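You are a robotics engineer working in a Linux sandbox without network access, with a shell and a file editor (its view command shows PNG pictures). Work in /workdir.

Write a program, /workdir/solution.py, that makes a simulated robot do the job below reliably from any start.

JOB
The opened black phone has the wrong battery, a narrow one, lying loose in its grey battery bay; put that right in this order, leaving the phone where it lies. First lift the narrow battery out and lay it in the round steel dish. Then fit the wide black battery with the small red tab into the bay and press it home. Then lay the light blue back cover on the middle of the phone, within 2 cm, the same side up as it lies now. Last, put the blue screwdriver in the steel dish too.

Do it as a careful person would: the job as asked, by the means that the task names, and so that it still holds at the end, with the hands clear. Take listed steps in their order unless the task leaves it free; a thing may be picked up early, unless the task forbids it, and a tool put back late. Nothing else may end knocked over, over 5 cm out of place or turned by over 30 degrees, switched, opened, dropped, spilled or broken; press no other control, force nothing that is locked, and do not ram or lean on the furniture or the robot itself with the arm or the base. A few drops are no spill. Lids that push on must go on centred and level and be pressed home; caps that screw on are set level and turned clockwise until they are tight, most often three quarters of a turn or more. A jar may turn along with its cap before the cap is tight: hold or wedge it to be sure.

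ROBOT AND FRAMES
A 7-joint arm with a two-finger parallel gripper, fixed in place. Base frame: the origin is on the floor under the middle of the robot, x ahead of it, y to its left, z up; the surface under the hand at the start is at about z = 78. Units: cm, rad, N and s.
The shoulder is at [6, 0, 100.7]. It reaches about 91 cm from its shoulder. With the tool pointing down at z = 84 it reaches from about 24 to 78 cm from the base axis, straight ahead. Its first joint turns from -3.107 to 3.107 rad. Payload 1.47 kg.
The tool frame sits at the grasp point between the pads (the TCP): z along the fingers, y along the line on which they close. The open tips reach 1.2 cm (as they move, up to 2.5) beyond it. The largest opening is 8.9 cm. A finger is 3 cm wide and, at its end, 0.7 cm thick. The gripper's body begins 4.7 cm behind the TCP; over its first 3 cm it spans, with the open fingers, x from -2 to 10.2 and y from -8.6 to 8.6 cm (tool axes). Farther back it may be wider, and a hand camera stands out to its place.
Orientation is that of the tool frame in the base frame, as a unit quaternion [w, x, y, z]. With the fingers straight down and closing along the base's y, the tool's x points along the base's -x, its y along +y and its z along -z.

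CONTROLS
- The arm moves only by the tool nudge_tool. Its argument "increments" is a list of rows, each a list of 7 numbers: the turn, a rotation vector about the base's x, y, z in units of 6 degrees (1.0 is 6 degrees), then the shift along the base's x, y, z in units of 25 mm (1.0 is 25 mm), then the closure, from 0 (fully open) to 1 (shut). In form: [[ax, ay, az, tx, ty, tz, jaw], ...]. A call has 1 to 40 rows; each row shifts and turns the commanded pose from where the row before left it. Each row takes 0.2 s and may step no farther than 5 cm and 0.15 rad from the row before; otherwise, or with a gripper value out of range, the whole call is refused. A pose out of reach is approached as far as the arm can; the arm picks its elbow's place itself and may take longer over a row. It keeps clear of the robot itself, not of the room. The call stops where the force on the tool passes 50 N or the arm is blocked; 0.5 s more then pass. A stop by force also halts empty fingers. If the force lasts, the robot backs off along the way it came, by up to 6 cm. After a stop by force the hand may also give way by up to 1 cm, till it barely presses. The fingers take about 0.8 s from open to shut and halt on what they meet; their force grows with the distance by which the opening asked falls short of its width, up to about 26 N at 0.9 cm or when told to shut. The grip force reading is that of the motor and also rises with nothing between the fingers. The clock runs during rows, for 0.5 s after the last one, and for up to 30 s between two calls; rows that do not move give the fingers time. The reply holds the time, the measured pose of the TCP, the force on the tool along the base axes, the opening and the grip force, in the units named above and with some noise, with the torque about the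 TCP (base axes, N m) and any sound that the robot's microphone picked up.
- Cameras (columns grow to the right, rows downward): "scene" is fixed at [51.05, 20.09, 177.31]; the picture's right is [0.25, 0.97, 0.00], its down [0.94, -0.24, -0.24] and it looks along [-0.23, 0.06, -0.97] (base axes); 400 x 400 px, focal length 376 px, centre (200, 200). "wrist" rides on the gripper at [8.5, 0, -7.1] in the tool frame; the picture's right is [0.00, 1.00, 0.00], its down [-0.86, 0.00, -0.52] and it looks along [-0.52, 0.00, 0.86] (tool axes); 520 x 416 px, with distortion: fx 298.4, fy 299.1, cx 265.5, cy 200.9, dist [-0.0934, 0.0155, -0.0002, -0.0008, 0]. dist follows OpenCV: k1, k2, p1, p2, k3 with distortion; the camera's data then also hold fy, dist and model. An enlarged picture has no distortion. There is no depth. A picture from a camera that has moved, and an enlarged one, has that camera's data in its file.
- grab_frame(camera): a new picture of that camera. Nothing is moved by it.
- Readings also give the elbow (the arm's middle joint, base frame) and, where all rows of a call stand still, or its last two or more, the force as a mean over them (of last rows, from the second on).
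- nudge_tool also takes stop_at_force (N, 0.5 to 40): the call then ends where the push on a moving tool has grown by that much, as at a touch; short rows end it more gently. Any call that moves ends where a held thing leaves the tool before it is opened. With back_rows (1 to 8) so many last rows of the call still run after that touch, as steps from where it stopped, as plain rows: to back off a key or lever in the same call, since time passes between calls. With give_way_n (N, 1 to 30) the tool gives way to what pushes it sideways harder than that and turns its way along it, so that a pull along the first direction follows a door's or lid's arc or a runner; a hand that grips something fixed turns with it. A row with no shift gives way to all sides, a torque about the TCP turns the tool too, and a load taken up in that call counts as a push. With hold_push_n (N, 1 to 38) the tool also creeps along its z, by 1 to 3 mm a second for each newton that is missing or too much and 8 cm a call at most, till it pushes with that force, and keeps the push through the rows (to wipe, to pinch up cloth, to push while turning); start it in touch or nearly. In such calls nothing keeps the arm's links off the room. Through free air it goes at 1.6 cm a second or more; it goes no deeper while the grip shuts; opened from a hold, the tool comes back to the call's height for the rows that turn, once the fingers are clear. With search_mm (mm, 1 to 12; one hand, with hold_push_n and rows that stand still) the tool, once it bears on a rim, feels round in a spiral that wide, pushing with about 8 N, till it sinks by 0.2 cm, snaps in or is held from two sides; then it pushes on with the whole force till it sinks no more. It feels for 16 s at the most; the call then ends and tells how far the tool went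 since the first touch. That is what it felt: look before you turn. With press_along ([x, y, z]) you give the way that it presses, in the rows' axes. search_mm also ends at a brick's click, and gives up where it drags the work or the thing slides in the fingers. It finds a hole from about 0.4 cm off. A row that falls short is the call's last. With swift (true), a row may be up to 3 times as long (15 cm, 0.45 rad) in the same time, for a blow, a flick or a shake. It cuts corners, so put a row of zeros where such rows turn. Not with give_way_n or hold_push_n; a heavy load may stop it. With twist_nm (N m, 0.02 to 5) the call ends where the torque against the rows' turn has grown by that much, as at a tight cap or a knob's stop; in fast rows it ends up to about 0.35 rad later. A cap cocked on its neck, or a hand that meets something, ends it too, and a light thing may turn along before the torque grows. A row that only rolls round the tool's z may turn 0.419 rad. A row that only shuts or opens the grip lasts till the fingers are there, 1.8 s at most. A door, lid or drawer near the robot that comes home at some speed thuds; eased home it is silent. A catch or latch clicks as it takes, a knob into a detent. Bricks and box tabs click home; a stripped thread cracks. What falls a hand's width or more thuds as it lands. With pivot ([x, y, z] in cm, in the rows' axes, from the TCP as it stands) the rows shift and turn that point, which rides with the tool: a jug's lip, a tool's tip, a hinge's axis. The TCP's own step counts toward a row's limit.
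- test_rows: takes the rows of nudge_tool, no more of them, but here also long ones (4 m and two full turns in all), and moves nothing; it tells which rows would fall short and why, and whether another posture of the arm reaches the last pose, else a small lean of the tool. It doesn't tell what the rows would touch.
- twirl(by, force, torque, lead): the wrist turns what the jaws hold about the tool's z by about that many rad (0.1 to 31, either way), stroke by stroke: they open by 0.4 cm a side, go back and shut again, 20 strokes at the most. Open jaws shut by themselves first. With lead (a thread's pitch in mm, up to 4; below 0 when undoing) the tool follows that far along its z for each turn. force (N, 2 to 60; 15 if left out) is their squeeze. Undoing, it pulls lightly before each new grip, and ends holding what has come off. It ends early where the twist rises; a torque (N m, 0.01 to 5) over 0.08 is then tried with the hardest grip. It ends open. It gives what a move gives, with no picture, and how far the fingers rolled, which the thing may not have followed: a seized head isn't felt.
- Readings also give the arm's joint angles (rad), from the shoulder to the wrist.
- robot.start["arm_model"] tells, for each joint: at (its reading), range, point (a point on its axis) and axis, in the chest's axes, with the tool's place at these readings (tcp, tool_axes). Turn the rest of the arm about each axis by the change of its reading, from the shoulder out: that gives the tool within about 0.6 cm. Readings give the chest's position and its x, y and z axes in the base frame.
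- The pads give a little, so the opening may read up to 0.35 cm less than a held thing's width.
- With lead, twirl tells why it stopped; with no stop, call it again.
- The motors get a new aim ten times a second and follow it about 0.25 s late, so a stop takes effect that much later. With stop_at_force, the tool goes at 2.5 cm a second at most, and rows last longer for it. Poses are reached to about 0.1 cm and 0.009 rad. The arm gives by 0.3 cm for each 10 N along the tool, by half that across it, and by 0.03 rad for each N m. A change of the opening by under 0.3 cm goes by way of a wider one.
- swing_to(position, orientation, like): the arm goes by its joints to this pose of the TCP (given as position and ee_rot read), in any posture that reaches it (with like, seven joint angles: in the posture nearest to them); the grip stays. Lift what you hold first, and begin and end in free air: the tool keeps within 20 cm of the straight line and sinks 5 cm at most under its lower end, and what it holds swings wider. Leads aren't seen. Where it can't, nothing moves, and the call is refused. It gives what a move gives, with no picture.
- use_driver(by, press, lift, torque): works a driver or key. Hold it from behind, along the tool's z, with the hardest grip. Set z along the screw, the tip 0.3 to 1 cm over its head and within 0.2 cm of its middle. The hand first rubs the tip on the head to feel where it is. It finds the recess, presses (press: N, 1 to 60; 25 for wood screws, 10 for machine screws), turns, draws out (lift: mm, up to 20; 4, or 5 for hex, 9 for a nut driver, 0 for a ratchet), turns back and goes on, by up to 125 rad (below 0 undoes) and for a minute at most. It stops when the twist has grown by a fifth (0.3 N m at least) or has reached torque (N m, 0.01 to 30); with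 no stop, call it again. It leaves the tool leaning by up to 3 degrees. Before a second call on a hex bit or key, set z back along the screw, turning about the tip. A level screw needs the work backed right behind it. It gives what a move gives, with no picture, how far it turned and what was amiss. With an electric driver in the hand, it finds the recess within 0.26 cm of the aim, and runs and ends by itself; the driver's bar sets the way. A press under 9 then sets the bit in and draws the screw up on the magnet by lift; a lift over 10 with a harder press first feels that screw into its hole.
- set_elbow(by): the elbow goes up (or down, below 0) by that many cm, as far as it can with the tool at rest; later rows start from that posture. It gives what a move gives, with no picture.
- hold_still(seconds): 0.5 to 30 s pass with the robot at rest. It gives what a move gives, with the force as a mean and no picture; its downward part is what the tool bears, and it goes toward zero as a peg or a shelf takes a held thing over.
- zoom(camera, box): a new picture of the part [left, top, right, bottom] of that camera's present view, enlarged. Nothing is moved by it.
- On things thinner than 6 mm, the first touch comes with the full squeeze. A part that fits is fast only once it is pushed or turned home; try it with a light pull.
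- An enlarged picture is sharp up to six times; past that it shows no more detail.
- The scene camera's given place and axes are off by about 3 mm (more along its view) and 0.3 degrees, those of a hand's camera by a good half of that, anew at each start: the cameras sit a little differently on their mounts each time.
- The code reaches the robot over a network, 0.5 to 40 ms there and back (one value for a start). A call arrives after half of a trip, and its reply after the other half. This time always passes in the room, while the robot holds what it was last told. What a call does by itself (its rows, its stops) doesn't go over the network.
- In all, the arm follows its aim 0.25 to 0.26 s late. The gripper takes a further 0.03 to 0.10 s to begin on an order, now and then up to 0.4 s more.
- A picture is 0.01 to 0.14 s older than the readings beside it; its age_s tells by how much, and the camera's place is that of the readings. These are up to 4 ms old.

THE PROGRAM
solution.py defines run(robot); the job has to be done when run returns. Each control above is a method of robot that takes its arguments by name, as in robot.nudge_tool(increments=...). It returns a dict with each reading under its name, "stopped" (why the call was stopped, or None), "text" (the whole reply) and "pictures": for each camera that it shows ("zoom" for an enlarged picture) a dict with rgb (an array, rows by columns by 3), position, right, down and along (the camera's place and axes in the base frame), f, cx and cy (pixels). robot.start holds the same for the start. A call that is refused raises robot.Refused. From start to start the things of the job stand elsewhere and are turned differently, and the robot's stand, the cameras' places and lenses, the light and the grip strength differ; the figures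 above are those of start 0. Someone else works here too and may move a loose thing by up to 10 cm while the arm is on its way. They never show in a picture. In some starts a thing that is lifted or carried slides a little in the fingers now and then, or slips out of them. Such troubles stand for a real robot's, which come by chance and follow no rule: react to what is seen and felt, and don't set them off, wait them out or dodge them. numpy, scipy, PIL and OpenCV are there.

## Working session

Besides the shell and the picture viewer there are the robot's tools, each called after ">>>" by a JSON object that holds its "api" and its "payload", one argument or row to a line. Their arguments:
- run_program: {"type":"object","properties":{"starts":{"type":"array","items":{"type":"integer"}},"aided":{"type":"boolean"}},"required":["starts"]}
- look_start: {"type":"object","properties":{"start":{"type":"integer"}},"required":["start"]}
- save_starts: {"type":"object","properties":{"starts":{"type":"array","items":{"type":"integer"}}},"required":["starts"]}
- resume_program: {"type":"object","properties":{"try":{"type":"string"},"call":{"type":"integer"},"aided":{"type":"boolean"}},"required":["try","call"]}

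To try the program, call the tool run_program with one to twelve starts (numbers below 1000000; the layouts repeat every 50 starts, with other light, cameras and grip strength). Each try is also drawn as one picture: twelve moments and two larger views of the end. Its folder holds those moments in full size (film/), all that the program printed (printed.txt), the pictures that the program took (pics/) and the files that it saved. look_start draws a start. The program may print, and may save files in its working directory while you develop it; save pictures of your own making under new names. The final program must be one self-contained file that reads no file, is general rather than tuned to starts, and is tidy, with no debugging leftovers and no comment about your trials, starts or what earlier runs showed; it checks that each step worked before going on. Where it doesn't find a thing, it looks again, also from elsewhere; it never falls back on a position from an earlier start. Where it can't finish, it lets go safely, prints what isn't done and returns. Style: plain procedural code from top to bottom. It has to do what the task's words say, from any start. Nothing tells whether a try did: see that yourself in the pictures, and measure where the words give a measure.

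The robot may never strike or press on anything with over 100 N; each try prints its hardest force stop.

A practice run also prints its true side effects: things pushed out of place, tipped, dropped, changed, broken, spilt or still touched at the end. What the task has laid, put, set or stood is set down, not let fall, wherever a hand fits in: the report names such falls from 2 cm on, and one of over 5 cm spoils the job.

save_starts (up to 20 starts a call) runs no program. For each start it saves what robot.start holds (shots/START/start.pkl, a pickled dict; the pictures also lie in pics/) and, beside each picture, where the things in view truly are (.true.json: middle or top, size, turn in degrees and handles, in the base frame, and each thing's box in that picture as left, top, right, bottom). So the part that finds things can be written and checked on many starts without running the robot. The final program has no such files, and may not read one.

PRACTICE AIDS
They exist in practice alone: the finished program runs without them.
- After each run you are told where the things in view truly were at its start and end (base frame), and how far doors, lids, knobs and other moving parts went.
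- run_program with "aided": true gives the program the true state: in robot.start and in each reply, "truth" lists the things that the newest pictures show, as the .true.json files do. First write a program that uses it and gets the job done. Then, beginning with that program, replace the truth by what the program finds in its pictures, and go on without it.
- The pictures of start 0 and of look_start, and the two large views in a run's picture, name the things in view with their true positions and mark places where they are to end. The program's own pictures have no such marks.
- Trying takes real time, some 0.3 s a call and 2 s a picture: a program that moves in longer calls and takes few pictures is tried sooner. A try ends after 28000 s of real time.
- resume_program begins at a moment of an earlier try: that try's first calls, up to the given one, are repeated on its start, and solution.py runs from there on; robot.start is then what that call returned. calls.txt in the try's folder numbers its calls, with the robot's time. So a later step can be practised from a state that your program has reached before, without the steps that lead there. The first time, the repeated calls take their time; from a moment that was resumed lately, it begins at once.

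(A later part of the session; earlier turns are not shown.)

```bash
cd /workdir && diff dev/sol.py solution.py && echo same && wc -l solution.py && cat dev/mk.sh dev/lg.sh && sed -n 1,330p solution.py
```

```text
same
997 solution.py
#!/bin/bash
cd /workdir; cat dev/sol.py dev/dbg.py "$@" > solution.py; python3 -c "import solution"
#!/bin/bash
grep '^>' /workdir/runs/$1/log.txt | grep -v "identify dish" | sed 's/stopped in row//; s/the force on the tool changed by as much as was ask//; s/ battery//g; s/^> *//' | cut -c1-140
"""Swap the phone's battery, lay the back cover on the phone and put the screwdriver in the dish.

Lengths are in cm, angles in rad. A thing's own x runs along its length. A tool attitude is
(yaw, pitch, roll): yaw is the heading of the camera's side of the hand, pitch tips the fingers
toward that side, roll tips them sideways.
"""
import cv2
import numpy as np
from scipy.spatial.transform import Rotation

BENCH = 78.0
SHOULDER = np.array([6.0, 0.0, 100.7])
UP = np.array([0.0, 0.0, 1.0])
FLIP = np.diag([1.0, -1.0, -1.0])
FULL_OPENING = 8.88
CAMERA = np.array([8.5, 0.0, -7.1])     # the wrist camera in the tool frame
CAMERA_PITCH = 0.543                    # the pitch at which it looks straight down
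LOOK_HEIGHT = 21.5
ATTEMPTS = 16

# Heights above the bench, and the battery bay in the phone's own axes.
BAY_FLOOR, PHONE_TOP, COVER_TOP, DISH_FLOOR, DISH_RIM = 0.26, 0.68, 1.2, 0.4, 4.3
BAY_SHIFT, BAY_HALF_WIDTH = -0.88, 3.2
OVER_RIM = DISH_RIM + 0.55
RIM = BENCH + DISH_RIM
FOR_THE_DISH = ("narrow battery", "screwdriver")

# Half length, half width and thickness.
SIZES = {"phone": (7.3, 3.6, PHONE_TOP), "narrow battery": (3.05, 1.77, 0.42),
         "wide battery": (3.7, 3.06, 0.44), "cover": (7.55, 3.8, 0.6),
         "screwdriver": (5.6, 0.52, 1.04), "dish": (7.4, 7.4, DISH_RIM)}

# What the things look like from above, as patches (x from, x to, y from, y to, colour).
WOOD, DARK, LABEL, STEEL = (135, 95, 72), (50, 47, 49), (64, 61, 63), (150, 143, 143)
PRINT, RED, GOLD, GLINT = (92, 88, 90), (215, 65, 70), (200, 140, 60), (235, 220, 140)
SKY, NAVY = (130, 190, 222), (48, 46, 105)
NARROW = [(-3.05, 3.05, -1.77, 1.77, LABEL), (-1.05, 0.8, -1.5, 1.5, PRINT), (-1.75, -1.35, -1.45, 1.45, PRINT),
          (-2.8, -2.15, 1.0, 1.5, STEEL), (1.5, 2.35, -1.3, -0.9, STEEL),
          (2.5, 3.0, 0.8, 1.4, GOLD), (2.5, 3.0, -1.4, -0.8, GOLD)]
GLINTING = NARROW + [(*patch[:4], GLINT) for patch in NARROW[-2:]]
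WIDE = [(-3.7, 3.7, -3.06, 3.06, LABEL), (-1.3, 0.9, -2.55, 2.55, PRINT), (-2.35, -1.65, -2.45, 2.45, PRINT),
        (1.4, 3.0, 0.1, 2.55, PRINT), (-3.45, -2.7, 1.8, 2.55, STEEL), (2.1, 2.85, -2.17, -1.7, STEEL),
        (-0.82, 0.0, 2.4, 3.08, RED), (3.4, 3.8, -2.22, -1.4, GOLD)]
PHONE = [(-7.3, 7.3, -3.6, 3.6, STEEL), (-7.1, 7.1, -3.42, 3.42, DARK),
         (-4.7, 3.0, -3.2, 3.2, STEEL), (3.2, 5.0, -2.7, -1.9, STEEL)]
FITTED = [(-4.7, 3.0, -3.2, 3.2, DARK)] + [(x0 + BAY_SHIFT, x1 + BAY_SHIFT, *rest) for x0, x1, *rest in WIDE]
COVER = [(-7.55, 7.55, -3.8, 3.8, SKY), (2.3, 5.6, -2.1, 2.5, DARK)]
DRIVER = [(-5.6, -2.6, -0.1, 0.1, (200, 195, 195)), (-2.65, -2.0, -0.33, 0.33, NAVY),
          (-2.0, 5.6, -0.44, 0.44, NAVY), (1.5, 5.6, -0.53, 0.53, NAVY),
          (-2.38, -2.28, -0.33, 0.33, STEEL), (4.5, 4.62, -0.53, 0.53, STEEL)]
# The ways in which each thing may be seen: (patches, colour around it, width of that margin).
LOOKS = {"phone": [(PHONE + NARROW, WOOD, 1.0), (PHONE, WOOD, 1.0), (PHONE + FITTED, WOOD, 1.0)],
         "narrow battery": [(NARROW, WOOD, 1.0), (NARROW, STEEL, 0.6), (NARROW, LABEL, -0.1),
                            (GLINTING, LABEL, -0.1)],
         "wide battery": [(WIDE, WOOD, 1.0), (WIDE, LABEL, -0.1)],
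         "cover": [(COVER, WOOD, 1.0)],
         "screwdriver": [(DRIVER, WOOD, 1.0), (DRIVER, STEEL, 0.6), (DRIVER, SKY, 0.6)],
         "dish": [([], WOOD, 1.0)]}
UNDERSIDE = [(NARROW[:1], WOOD, 0.5), (NARROW[:1], STEEL, 0.5)]


class Setback(Exception):
    """A step did not go as planned and has to be begun again."""


class FellShort(Setback):
    """The arm did not get as far as it was sent."""


# ---------------------------------------------------------------- geometry

def axes(yaw):
    return np.array([np.cos(yaw), np.sin(yaw)]), np.array([-np.sin(yaw), np.cos(yaw)])


def distance(a, b):
    return float(np.linalg.norm(np.subtract(a, b)))


def bearing(point):
    return np.arctan2(point[1] - SHOULDER[1], point[0] - SHOULDER[0])


def nearest(angle, wish, period=np.pi):
    """The angle, changed by whole periods, that lies nearest to the wish."""
    return wish + (angle - wish + period / 2) % period - period / 2


def orientation(attitude):
    yaw, pitch, roll = attitude
    return Rotation.from_euler("ZXY", [yaw, roll, -pitch]).as_matrix() @ FLIP


def tip_reach(opening):
    """How far the fingertips reach beyond the TCP at this opening."""
    return float(np.interp(opening, [0, 1.0, 1.8, 2.7, 3.6, 4.45, 5.3, 6.2, 7.1, 8.0, 8.88],
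                           [2.45, 2.52, 2.54, 2.53, 2.48, 2.38, 2.25, 2.07, 1.86, 1.58, 1.23]))


def tip_depth(frame, opening):
    """How far the lowest corner of the fingertips lies below the TCP."""
    return np.abs(frame[2]) @ [1.5, opening / 2 + 0.7, tip_reach(opening)]


def fingertip(attitude, opening):
    """The point between the fingertips, in the tool frame, that is lowest at this pitch."""
    return np.array([-1.5 * min(attitude[1] / 0.2, 1), 0, tip_reach(opening)])


def within_reach(tip, frame):
    """Whether the arm can bring its fingertips to this point without being stretched."""
    flange = tip - 27.2 * frame[:, 2] - SHOULDER
    along = flange @ frame[:, 2]
    return np.hypot(along, np.sqrt(flange @ flange - along ** 2) - 7.6) < 63.6


# ---------------------------------------------------------------- pictures

def project(pic, points):
    rays = np.asarray(points, float) - pic["position"]
    depth = np.maximum(rays @ pic["along"], 1e-3)
    x, y = rays @ pic["right"] / depth, rays @ pic["down"] / depth
    if "dist" in pic:
        r2 = np.minimum(x * x + y * y, 2.0)
        gain = 1 + pic["dist"][0] * r2 + pic["dist"][1] * r2 * r2
        x, y = x * gain, y * gain
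    return pic["cx"] + pic["f"] * x, pic["cy"] + pic.get("fy", pic["f"]) * y


def ticks(half, px):
    count = int(round(half / px))
    return np.arange(-count, count + 1) * px


def plane(xy, yaw, z, xs, ys):
    """A level grid of points around xy, its columns running along yaw."""
    ex, ey = axes(yaw)
    flat = xy + xs[None, :, None] * ex + ys[:, None, None] * ey
    return np.dstack([flat, np.full(flat.shape[:2], z)])


def sample(pic, image, points):
    u, v = project(pic, points)
    return cv2.remap(image, np.float32(u - 0.5), np.float32(v - 0.5), cv2.INTER_LINEAR,
                     borderMode=cv2.BORDER_CONSTANT, borderValue=cv2.mean(image))


def features(rgb, name, blur):
    """Brightness and two colour contrasts, as logarithms so that the light hardly matters.

    The dish mirrors its surroundings, so it is told by its lack of colour alone; the
    screwdriver is told mostly by its lack of green, whatever it lies on.
    """
    r, g, b = np.moveaxis(np.log(np.float32(rgb) + 15), -1, 0)
    weights = {"dish": (0.1, 1, 1), "screwdriver": (0.7, 0.3, 3)}.get(name, 1)
    image = np.dstack([(r + g + b) / 3, 1.5 * (r - b), 2 * g - r - b]) * weights
    return cv2.GaussianBlur(np.float32(image), (0, 0), blur)


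def picture_features(pic, name, px):
    return features(pic["rgb"], name, max(0.6, 0.5 * px * pic["f"] / (pic["position"][2] - BENCH)))


def drawing(name, look, px, extra=0.0):
    """The features that a thing and the margin around it are expected to have."""
    patches, ground, margin = look
    half_x, half_y, _ = SIZES[name]
    x, y = np.meshgrid(ticks(half_x + margin + extra, px), ticks(half_y + margin + extra, px))
    rgb = np.zeros(x.shape + (3,)) + ground
    for x0, x1, y0, y1, colour in patches:
        part = (np.clip(np.minimum(x - x0, x1 - x) / px + 0.5, 0, 1)
                * np.clip(np.minimum(y - y0, y1 - y) / px + 0.5, 0, 1))[..., None]
        rgb = rgb * (1 - part) + part * colour
    if name == "dish":
        rgb[np.hypot(x, y) < half_x] = STEEL
    return features(rgb, name, 0.7)


def face_height(name):
    return SIZES[name][2] * (0.5 if name == "screwdriver" else 1.0)


def match(pic, name, looks, xy, span, px, yaws, floor=BENCH):
    """The places within span of xy that look most like the thing, best first."""
    image = picture_features(pic, name, px)
    models = [drawing(name, look, px) for look in looks]
    xs, ys = ticks(SIZES[name][0] + 1 + span, px), ticks(SIZES[name][1] + 1 + span, px)
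    hits = []
    for yaw in [0.0] if name == "dish" else yaws:
        view = sample(pic, image, plane(xy, yaw, floor + face_height(name), xs, ys))
        ex, ey = axes(yaw)
        for look, model in zip(looks, models):
            rows, columns = model.shape[:2]
            for turn, shape in ((0.0, model), (np.pi, model[::-1, ::-1].copy())):
                scores = cv2.matchTemplate(view, shape, cv2.TM_CCOEFF_NORMED)
                for _ in range(3):
                    _, score, _, (i, j) = cv2.minMaxLoc(scores)
                    cv2.circle(scores, (i, j), int(4 / px), -1, -1)
                    hits.append({"score": score, "yaw": yaw + turn, "look": look, "floor": floor,
                                 "xy": xy + xs[i + columns // 2] * ex + ys[j + rows // 2] * ey})
    best = []
    for hit in sorted(hits, key=lambda h: -h["score"]):
        if len(best) < 3 and all(distance(hit["xy"], other["xy"]) > 4 for other in best):
            best.append(hit)
    return best


def scan(pic, name):
    """Likely places of a thing anywhere in the picture and within the arm's reach."""
    steps = (BENCH - pic["position"][2]) / pic["along"][2]
    middle = (pic["position"] + steps * pic["along"])[:2]
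    px = 0.55 if SIZES[name][0] > 7 else 0.35
    hits = match(pic, name, LOOKS[name], middle, min(steps, 55), px, np.radians(np.arange(0, 180, 9)))
    return [h for h in hits if h["score"] > 0.6 and 22 < distance(h["xy"], SHOULDER[:2]) < 92]


def has_marks(pic, name, hit):
    """Whether a battery's red tab or gold contacts are where they belong, and the phone is not blue."""
    image = features(pic["rgb"], name, 1.0)
    z = hit["floor"] + face_height(name)

    def colour(x, y):
        spot = plane(hit["xy"], hit["yaw"], z, x + ticks(0.15, 0.05), y + ticks(0.15, 0.05))
        return np.median(sample(pic, image, spot), axis=(0, 1))

    if name == "narrow battery":
        return all(distance(colour(2.75, y), colour(x, 0)) > 0.5 for x in (0, 2.75) for y in (-1.1, 1.1))
    if name == "wide battery":
        return distance(colour(-0.4, 2.7), colour(0, 0)) > 0.5
    return name != "phone" or colour(0, 0)[1] > -0.4


def face_down(pic, rough, floor):
    """The narrow battery's place if it shows its plain underside near a rough hit, else None."""
    name = "narrow battery"
    half_x, half_y, thickness = SIZES[name]
    hit = match(pic, name, UNDERSIDE, rough["xy"], 0.6, 0.08, rough["yaw"] + np.radians(ticks(9, 1.5)), floor)[0]
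    points = plane(hit["xy"], hit["yaw"], floor + thickness, ticks(half_x + 0.5, 0.1), ticks(half_y + 0.5, 0.1))
    view = sample(pic, features(pic["rgb"], name, 1.0), points)
    face, sides = view[9:-9, 9:-9], [view[:2], view[-2:], view[:, :2], view[:, -2:]]
    colour = np.median(face, axis=(0, 1))
    plain = np.percentile(np.linalg.norm(face - colour, axis=-1), 98) < 0.3
    on_bench = all(0.27 < distance(np.median(side, axis=(0, 1)), colour) < 0.75 for side in sides)
    return dict(hit, pic=pic) if plain and hit["score"] > (0.6 if on_bench else 0.78) else None


def picture(job, camera, spread=None):
    """A new picture; with spread, the middle of the wrist camera's view enlarged."""
    if spread:
        lens = job["robot"].start["pictures"][camera]
        u, v, half = lens["cx"], lens["cy"], spread * lens["f"]
        box = [int(u - 1.25 * half), int(v - half), int(u + 1.25 * half), int(v + half)]
        pic = job["robot"].zoom(camera=camera, box=box)["pictures"]["zoom"]
    else:
        pic = job["robot"].grab_frame(camera=camera)["pictures"][camera]
    pic = dict(pic)
    if camera == "wrist":
        pic["position"] = pic["position"] + job["bias"][0] * pic["right"] + job["bias"][1] * pic["down"]
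    return pic


# ---------------------------------------------------------------- motion

def tool_pose(job):
    w, x, y, z = job["now"]["ee_rot"]
    return np.array(job["now"]["position"], float), Rotation.from_quat([x, y, z, w]).as_matrix()


def tool_attitude(job):
    position, frame = tool_pose(job)
    yaw, roll, pitch = Rotation.from_matrix(frame @ FLIP).as_euler("ZXY")
    return np.array([nearest(yaw, bearing(position), 2 * np.pi), -pitch, roll])


def tip_height(job):
    position, frame = tool_pose(job)
    return position[2] - tip_depth(frame, job["now"]["width"])


def send(job, steps, **options):
    """Run (turn, shift) steps, and tell whether a touch that was asked for ended them."""
    jaw = np.clip(1 - job["opening"] / FULL_OPENING, 0, 1)
    rows = [[float(n) for n in (*np.degrees(turn) / 6, *np.divide(shift, 2.5), jaw)] for turn, shift in steps]
    job["view"] = None
    for first in range(0, len(rows), 40):
        now = job["now"] = job["robot"].nudge_tool(increments=rows[first:first + 40], **options)
        job["snapped"] |= any(line.startswith("heard") and "snap" in line for line in now["text"].splitlines())
        held = job["held"]
        if held and now["width"] < held["width"] - 0.45:
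            job["held"] = None
            job["seen"][held["name"]] = {"xy": tool_pose(job)[0][:2]}
            raise Setback(f"the {held['name']} left the fingers")
        if now["stopped"]:
            if "stop_at_force" in options:
                return True
            raise Setback(f"a move ended early: {now['stopped']}")
    return False


def rest(count):
    return [(np.zeros(3), np.zeros(3))] * count


def move(job, position, attitude=None):
    """Go in a straight line, starting and ending gently; the wrist stays clear of its limits."""
    here, frame = tool_pose(job)
    first = tool_attitude(job)
    last = first.copy() if attitude is None else np.array(attitude, float)
    last[0] = nearest(last[0], bearing(position), 2 * np.pi)
    pace = 2.0 if job["held"] else 3.0
    count = int(max(distance(here, position) / pace, np.abs(last - first).sum() / 0.09)) + 1
    shares = 0.5 - 0.5 * np.cos(np.linspace(0, np.pi, count + 1))
    steps = []
    for before, share in zip(shares, shares[1:]):
        turned = orientation(first + share * (last - first))
        steps.append((Rotation.from_matrix(turned @ frame.T).as_rotvec(), (share - before) * (position - here)))
        frame = turned
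    send(job, steps + rest(2))
    if distance(tool_pose(job)[0], position) > 0.8:
        raise FellShort("the arm fell short of its aim")


def trim(job, position, attitude, tolerance):
    """Correct the pose until it is within the tolerance along each of the tool's axes."""
    for _ in range(12):
        here, frame = tool_pose(job)
        turn = Rotation.from_matrix(orientation(attitude) @ frame.T).as_rotvec()
        if np.all(np.abs((position - here) @ frame) < tolerance) and np.linalg.norm(turn) < 0.008:
            return
        send(job, [(0.6 * turn, 0.6 * (position - here))] + rest(1))
```

```bash
cd /workdir && sed -n 330,680p solution.py
```

```text
        send(job, [(0.6 * turn, 0.6 * (position - here))] + rest(1))


def feel(job, shift, force=2.5, step=0.08):
    """Creep by this shift, and tell whether a touch ended the move."""
    count = int(np.linalg.norm(shift) / step) + 1
    return send(job, [(np.zeros(3), shift / count)] * count, stop_at_force=force)


def set_opening(job, opening):
    if abs(job["opening"] - opening) > 0.01:
        job["opening"] = opening
        send(job, rest(3))


def rise(job, height):
    """Lift the hand until the fingertips are this far above the bench; a stretched arm draws in."""
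    position, frame = tool_pose(job)
    lift = BENCH + height - tip_height(job)
    if lift > 0.2:
        outward = axes(bearing(position))[0]
        goals = [position + np.append(-drawn_in * outward, lift) for drawn_in in np.arange(0, lift, 0.2)]
        move(job, next((goal for goal in goals if within_reach(goal + frame[:, 2], frame)), goals[-1]))


def travel(job, position, attitude):
    """Go to a pose with empty fingers, on a way that clears the dish and the clutter."""
    here = tool_pose(job)[0]
    level = BENCH + 7.0 + tip_depth(orientation(attitude), job["opening"])
    if distance(here[:2], position[:2]) > 7:
        rise(job, 7.0)
        if position[2] < level:
            move(job, np.append(position[:2], level), attitude)
    else:
        rise(job, 3.0)
    move(job, position, attitude)


def unfold(job):
    """Bring the arm into its plain posture: elbow up, camera away from the base."""
    rise(job, 14.0)
    heading = bearing(tool_pose(job)[0])
    position = np.append(SHOULDER[:2] + 52 * axes(heading)[0], BENCH + 20)
    x, y, z, w = Rotation.from_matrix(orientation((heading, 0, 0))).as_quat()
    try:
        job["now"] = job["robot"].swing_to(position=position.tolist(), orientation=[w, x, y, z],
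                                           like=[float(heading), 0.1, 0.0, 1.7, 0.0, 1.3, 0.0])
        job["view"] = None
    except job["robot"].Refused:
        move(job, position, (heading, 0, 0))


# ---------------------------------------------------------------- finding things

def aim_camera(job, xy, height, turn=0.0):
    """Hold the wrist camera over xy; very near and very far places it has to see at a slant."""
    radius = distance(xy, SHOULDER[:2])
    pitch = CAMERA_PITCH * np.clip((radius - 24) / 18, 0, 1)
    attitude = (bearing(xy) + turn, pitch, 0.0)
    outward = height * np.tan(CAMERA_PITCH - pitch) - max(radius - 83, 0)
    camera = np.append(xy + outward * axes(attitude[0])[0], BENCH + height)
    if abs(job["now"]["joint angles"][2]) > 0.7:
        unfold(job)
    rise(job, 3.0)
    job["opening"] = FULL_OPENING
    try:
        travel(job, camera - orientation(attitude) @ CAMERA, attitude)
    except FellShort:
        pass        # a picture tells where it was taken from


def look_down(job, name, xy, turn=0.0):
    """An enlarged picture from above xy; the last one serves if nothing has moved since."""
    view = job["view"]
    if view is None or turn or distance(view["xy"], xy) > 1.5:
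        spot, height = xy, LOOK_HEIGHT
        if name == "dish" or in_dish(job, xy, 6.0):
            height += DISH_RIM
        elif in_dish(job, xy, 10.0):        # look in under the rim
            spot = xy + 0.7 * (xy - job["seen"]["dish"]["xy"])
        aim_camera(job, spot, height, turn)
        job["view"] = {"xy": xy, "pic": picture(job, "wrist", 0.5)}
    return job["view"]["pic"]


def in_dish(job, xy, radius=6.5):
    return "dish" in job["seen"] and distance(job["seen"]["dish"]["xy"], xy) < radius


def bay_middle(phone):
    return phone["xy"] + BAY_SHIFT * axes(phone["yaw"])[0]


def over_bay(job, xy, slack):
    phone = job["seen"]["phone"]
    return np.abs(np.array(axes(phone["yaw"])) @ (xy - bay_middle(phone))).max() < slack


def gap(name, hit, points):
    """How far the nearest of these points lies outside a thing's outline."""
    local = np.abs((points - hit["xy"]) @ np.array(axes(hit["yaw"])).T)
    if name == "dish":
        return np.linalg.norm(local, axis=-1).min() - SIZES[name][0]
    return (local - SIZES[name][:2]).max(axis=-1).min()


def footprint(xy, yaw, half_length, half_width):
    return plane(xy, yaw, 0, ticks(half_length, 0.1), ticks(half_width, 0.1))[..., :2]


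def lies_on_phone(job, name, hit):
    return gap("phone", job["seen"]["phone"], footprint(hit["xy"], hit["yaw"], *SIZES[name][:2])) < -0.3


def floor_under(job, name, xy):
    """The height of what a thing at xy lies on."""
    if name in ("phone", "dish"):
        return BENCH
    if in_dish(job, xy, 5.5):
        return BENCH + DISH_FLOOR
    if name == "narrow battery" and over_bay(job, xy, 1.3):
        return BENCH + BAY_FLOOR
    outside = gap("phone", job["seen"]["phone"], xy)
    return BENCH + (COVER_TOP * (outside < 0.5) if name == "screwdriver" else PHONE_TOP * (outside < 0))


def on_rim(job, name, hit):
    """Whether a thing seen at the height of the dish's rim lies across it."""
    radii = np.linalg.norm(footprint(hit["xy"], hit["yaw"], *SIZES[name][:2]) - job["seen"]["dish"]["xy"], axis=-1)
    return in_dish(job, hit["xy"], 7.6) and radii.max() > 7.2


def refine(job, pic, name, rough):
    """The exact place of the thing near a rough hit, or None if it is something else."""
    span = 3.5 if name == "screwdriver" else 0.6
    floor = RIM if rough["floor"] == RIM else floor_under(job, name, rough["xy"])
    hit = match(pic, name, LOOKS[name], rough["xy"], span, 0.08, rough["yaw"] + np.radians(ticks(5, 1)), floor)[0]
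    expected = name in job["seen"] and distance(hit["xy"], job["seen"][name]["xy"]) < 2.5
    if hit["score"] < (0.5 if expected else 0.62) or not has_marks(pic, name, hit):
        return face_down(pic, rough, floor) if name == "narrow battery" else None
    if name in ("phone", "wide battery"):
        look = LOOKS[name][-1] if name == "wide battery" else hit["look"]
        exact = match(pic, name, [look], hit["xy"], 0.0, 0.04, hit["yaw"] + np.radians(ticks(1, 0.25)), floor)[0]
        hit.update(xy=exact["xy"], yaw=exact["yaw"])
    return dict(hit, pic=pic)


def identify(job, pic, name, xy):
    """The best place for the thing in a close picture, or None; near the dish it may lie on the rim."""
    floors = [floor_under(job, name, xy)] + [RIM] * (name in FOR_THE_DISH and in_dish(job, xy, 11.0))
    hits = []
    for floor in floors:
        for rough in match(pic, name, LOOKS[name], xy, 8.0, 0.2, np.radians(np.arange(0, 180, 7.5)), floor):
            hit = rough["score"] > 0.45 and refine(job, pic, name, rough)
            if hit and (floor < RIM or on_rim(job, name, hit)):
                hits.append(hit)
                break
    return max(hits, key=lambda h: h["score"], default=None)


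def examine(job, name, xy):
    """Look for the thing around xy, moving the camera until it is right above it."""
    found = None
    for _ in range(3):
        hit = identify(job, look_down(job, name, xy), name, xy)
        if hit is None or not 22 < distance(hit["xy"], SHOULDER[:2]) < 92:
            break
        off_centre, xy = distance(hit["xy"], job["view"]["xy"]), hit["xy"]
        if off_centre < 1.5 or hit["score"] > 0.7:
            found = job["seen"][name] = hit
        if off_centre < 1.5:
            break
    return found


def guesses(job, name):
    """Places to try: where the thing was last, then what both cameras show from several poses."""
    xy = job["seen"][name]["xy"] if name in job["seen"] else None
    if xy is not None:
        yield xy
        if name != "dish" and in_dish(job, xy, 9.0):
            middle = job["seen"]["dish"]["xy"]
            yield middle + 7.5 * (xy - middle) / max(distance(xy, middle), 0.01)
            yield middle
        yield xy - 4.5 * axes(bearing(xy))[0]
    heading = bearing(job["seen"].get("phone", {"xy": tool_pose(job)[0]})["xy"])
    for turn in (None, 0.0, -0.6, 0.6, -1.1):
        if turn is not None:
            aim_camera(job, SHOULDER[:2] + 58 * axes(heading + turn)[0], 42.0)
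        hits = scan(picture(job, "wrist"), name) + scan(picture(job, "scene"), name)
        hits.sort(key=lambda h: (0 if xy is None else 0.01 * max(distance(h["xy"], xy), 12)) - h["score"])
        for hit in hits[:3]:
            yield hit["xy"]


def find(job, name):
    tried = []
    for xy in guesses(job, name):
        if all(distance(xy, other) > 2 for other in tried):
            tried.append(xy)
            hit = examine(job, name, xy)
            if hit:
                return hit
    raise Setback(f"the {name} is not to be seen")


def find_phone(job, name, hit):
    """Look for the phone afresh; while this thing lies on it and hides it, its last place has to do."""
    phone = job["seen"]["phone"]
    if not lies_on_phone(job, name, hit):
        return find(job, "phone")
    return phone if name == "cover" else examine(job, "phone", phone["xy"]) or phone


def calibrate(job):
    """Measure the wrist camera's offset from two views of the phone with the hand turned."""
    phone = find(job, "phone")
    places, frames = [], []
    for turn in (-0.9, 0.9):
        pic = look_down(job, "phone", phone["xy"], turn)
        hit = identify(job, pic, "phone", phone["xy"])
        if hit is None:
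            raise Setback("the phone is no longer where it was")
        places.append(hit["xy"])
        frames.append(np.column_stack([pic["right"][:2], pic["down"][:2]]))
    bias = job["bias"] + np.linalg.solve(frames[0] - frames[1], places[1] - places[0])
    if np.linalg.norm(bias) > 0.9:
        raise Setback("two views of the phone disagree")
    job["bias"], job["view"] = bias, None


def glimpse(job, name, hit, span):
    """Check that a thing still lies where it was seen, judged past the fingers and what they hold.

    A thing that a close look has found again at the very place in doubt counts as unmoved.
    """
    if distance(job["doubted"].get(name, SHOULDER[:2]), hit["xy"]) < 0.3:
        return
    pic, px = picture(job, "wrist"), 0.1
    position, frame = tool_pose(job)
    opening = job["now"]["width"]
    points, around = (plane(hit["xy"], hit["yaw"], hit["floor"] + face_height(name),
                            ticks(SIZES[name][0] + margin, px), ticks(SIZES[name][1] + margin, px))
                      for margin in (1.0, 1.0 + span))
    rays = (points - position) @ frame - CAMERA
    x, y, _ = np.moveaxis(CAMERA + rays * ((tip_reach(opening) - CAMERA[2]) / rays[..., 2:]), -1, 0)
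    hidden = (x < 1.9) & (np.abs(y) > opening / 2 - 0.25)
    if job["held"]:
        hidden |= (x < job["held"]["front"] + 0.8) & (np.abs(y) < opening / 2 + 0.5)
    u, v = project(pic, points)
    rows, columns = pic["rgb"].shape[:2]
    visible = ~hidden & (u > 2) & (u < columns - 2) & (v > 2) & (v < rows - 2)
    view = sample(pic, picture_features(pic, name, 2 * px), points)
    if name == "dish":
        expected = drawing(name, hit["look"], px, span)
    else:
        expected = sample(hit["pic"], picture_features(hit["pic"], name, 2 * px), around)
    scores = cv2.matchTemplate(expected, view, cv2.TM_CCOEFF_NORMED, mask=np.uint8(visible))
    _, score, _, (i, j) = cv2.minMaxLoc(np.where(np.abs(scores) <= 1, scores, 0))
    shift = px * distance(np.array(scores.shape[::-1]) // 2, (i, j))
    if score < 0.5 or shift > (1.0 if name == "dish" else 0.6):
        job["doubted"][name] = hit["xy"]
        raise Setback(f"the {name} seems to have moved")


# ---------------------------------------------------------------- taking and laying down

def reachable_attitude(name, spot, yaw, least_pitch=0.0):
    """The most upright attitude that reaches the spot; only a round handle allows roll."""
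    side = np.sign(axes(yaw)[1] @ (spot - SHOULDER[:2]))
    rolls = np.radians(np.arange(0, 34, 2)) if name == "screwdriver" else [0.0]
    options = [(yaw, pitch, side * roll) for roll in rolls for pitch in np.arange(least_pitch, 0.83, 0.035)]
    for attitude in sorted(options, key=lambda a: a[1] + 2.5 * abs(a[2])):
        if within_reach(np.append(spot, BENCH + 0.5), orientation(attitude)):
            return attitude
    raise Setback(f"the {name} is out of reach")


def crowding(job, name, hit, spot, room):
    """How deep the thing, were it at this spot, and the fingers beside it reach into other things."""
    half_length, half_width, _ = SIZES[name]
    body = footprint(spot, hit["yaw"], half_length, half_width)
    total = 0.0
    for other, seen in job["seen"].items():
        if other != name and "yaw" in seen:
            fingers = footprint(spot, hit["yaw"], 2.0, half_width + room + (2.8 if other == "dish" else 0.9))
            total += max(-gap(other, seen, body), -gap(other, seen, fingers), 0)
    return total


def slide(job, name, hit, goal, turn=0.0):
    """Press lightly on a thing with the fingertips and slide it to the goal."""
    spot, opening = hit["xy"], 2.0
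    if name == "screwdriver":
        ends = [spot + along * axes(hit["yaw"])[0] for along in (2.0, -0.5, 4.5)]
        spot, opening = max(ends, key=lambda end: min(distance(end, job["seen"]["dish"]["xy"]), 13.0)), 0.6
    way = np.append(goal - hit["xy"], 0.0)
    farthest = max(spot, spot + way[:2], key=lambda point: distance(point, SHOULDER[:2]))
    attitude = reachable_attitude(name, farthest, nearest(hit["yaw"], bearing(spot)))
    if in_dish(job, spot, 13.0):
        inward = job["seen"]["dish"]["xy"] - spot
        yaw = nearest(hit["yaw"], np.arctan2(inward[1], inward[0]))
        attitude, opening = (yaw, *(0.6 * np.array(axes(yaw)) @ inward / np.linalg.norm(inward))), 0.6
    frame = orientation(attitude)
    contact = np.append(spot, hit["floor"] + SIZES[name][2]) - frame @ fingertip(attitude, opening)
    back = frame[:, 2] / frame[2, 2]
    travel(job, contact + (DISH_RIM + 2) * back, attitude)
    set_opening(job, opening)
    if feel(job, contact + 2.2 * back - tool_pose(job)[0], 4.0, 0.4) or not feel(job, -3.4 * back):
        raise Setback(f"the fingers did not come down on the {name}")
    count = int(max(np.linalg.norm(way) / 0.25, abs(turn) / 0.03)) + 3
    job["seen"][name] = {"xy": goal}
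    send(job, rest(2) + [(turn / count * UP, way / count)] * count + rest(2),
         hold_push_n=5.0, press_along=[0, 0, -1])
    rise(job, 3.0)


def free_up(job, name, hit):
    """Slide a thing that the fingers cannot get round to a place close by where they can."""
    phone = job["seen"]["phone"]
    inland = (phone["xy"] + job["seen"]["dish"]["xy"]) / 2
    if hit["floor"] == RIM or in_dish(job, hit["xy"], 6.1):
        raise Setback(f"the {name} rests on the dish, which sliding would drag along")
    if name == "narrow battery" and over_bay(job, hit["xy"], 2.8):
        slide(job, name, hit, bay_middle(phone), nearest(phone["yaw"] - hit["yaw"], 0))
    else:
        spots = [hit["xy"] + radius * axes(angle)[0] for radius in (3, 4.5, 6, 7.5, 9)
                 for angle in np.radians(np.arange(0, 360, 20))]
        slide(job, name, hit, min(spots, key=lambda spot: 15 * np.sqrt(crowding(job, name, hit, spot, 1.7))
                                  + distance(spot, hit["xy"]) + 0.3 * distance(spot, inland)))
    raise Setback(f"there was no room for the fingers round the {name}")


def has_room(job, name, hit, room, spot):
    """Whether the open fingers fit on both sides of the thing at this spot."""
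    if hit["floor"] == RIM:
        return True
    if name == "narrow battery" and over_bay(job, hit["xy"], 1.3):
        phone = job["seen"]["phone"]
        sides = np.array([-1, 1]) * (SIZES[name][1] + room + 0.7)
        corners = plane(hit["xy"], hit["yaw"], 0, np.array([-1.5, 1.5]), sides)[..., :2]
        return np.abs((corners - phone["xy"]) @ axes(phone["yaw"])[1]).max() < BAY_HALF_WIDTH - 0.05
    if name == "screwdriver":
        return not in_dish(job, spot, 10.8)
    return crowding(job, name, hit, hit["xy"], room) == 0


def footing_on_phone(job, hit, yaw):
    """The fingertips' lowest level and the hand's roll for taking the cover where it lies on the phone.

    A finger that would come near the phone stays above it; the other reaches down to the bench.
```

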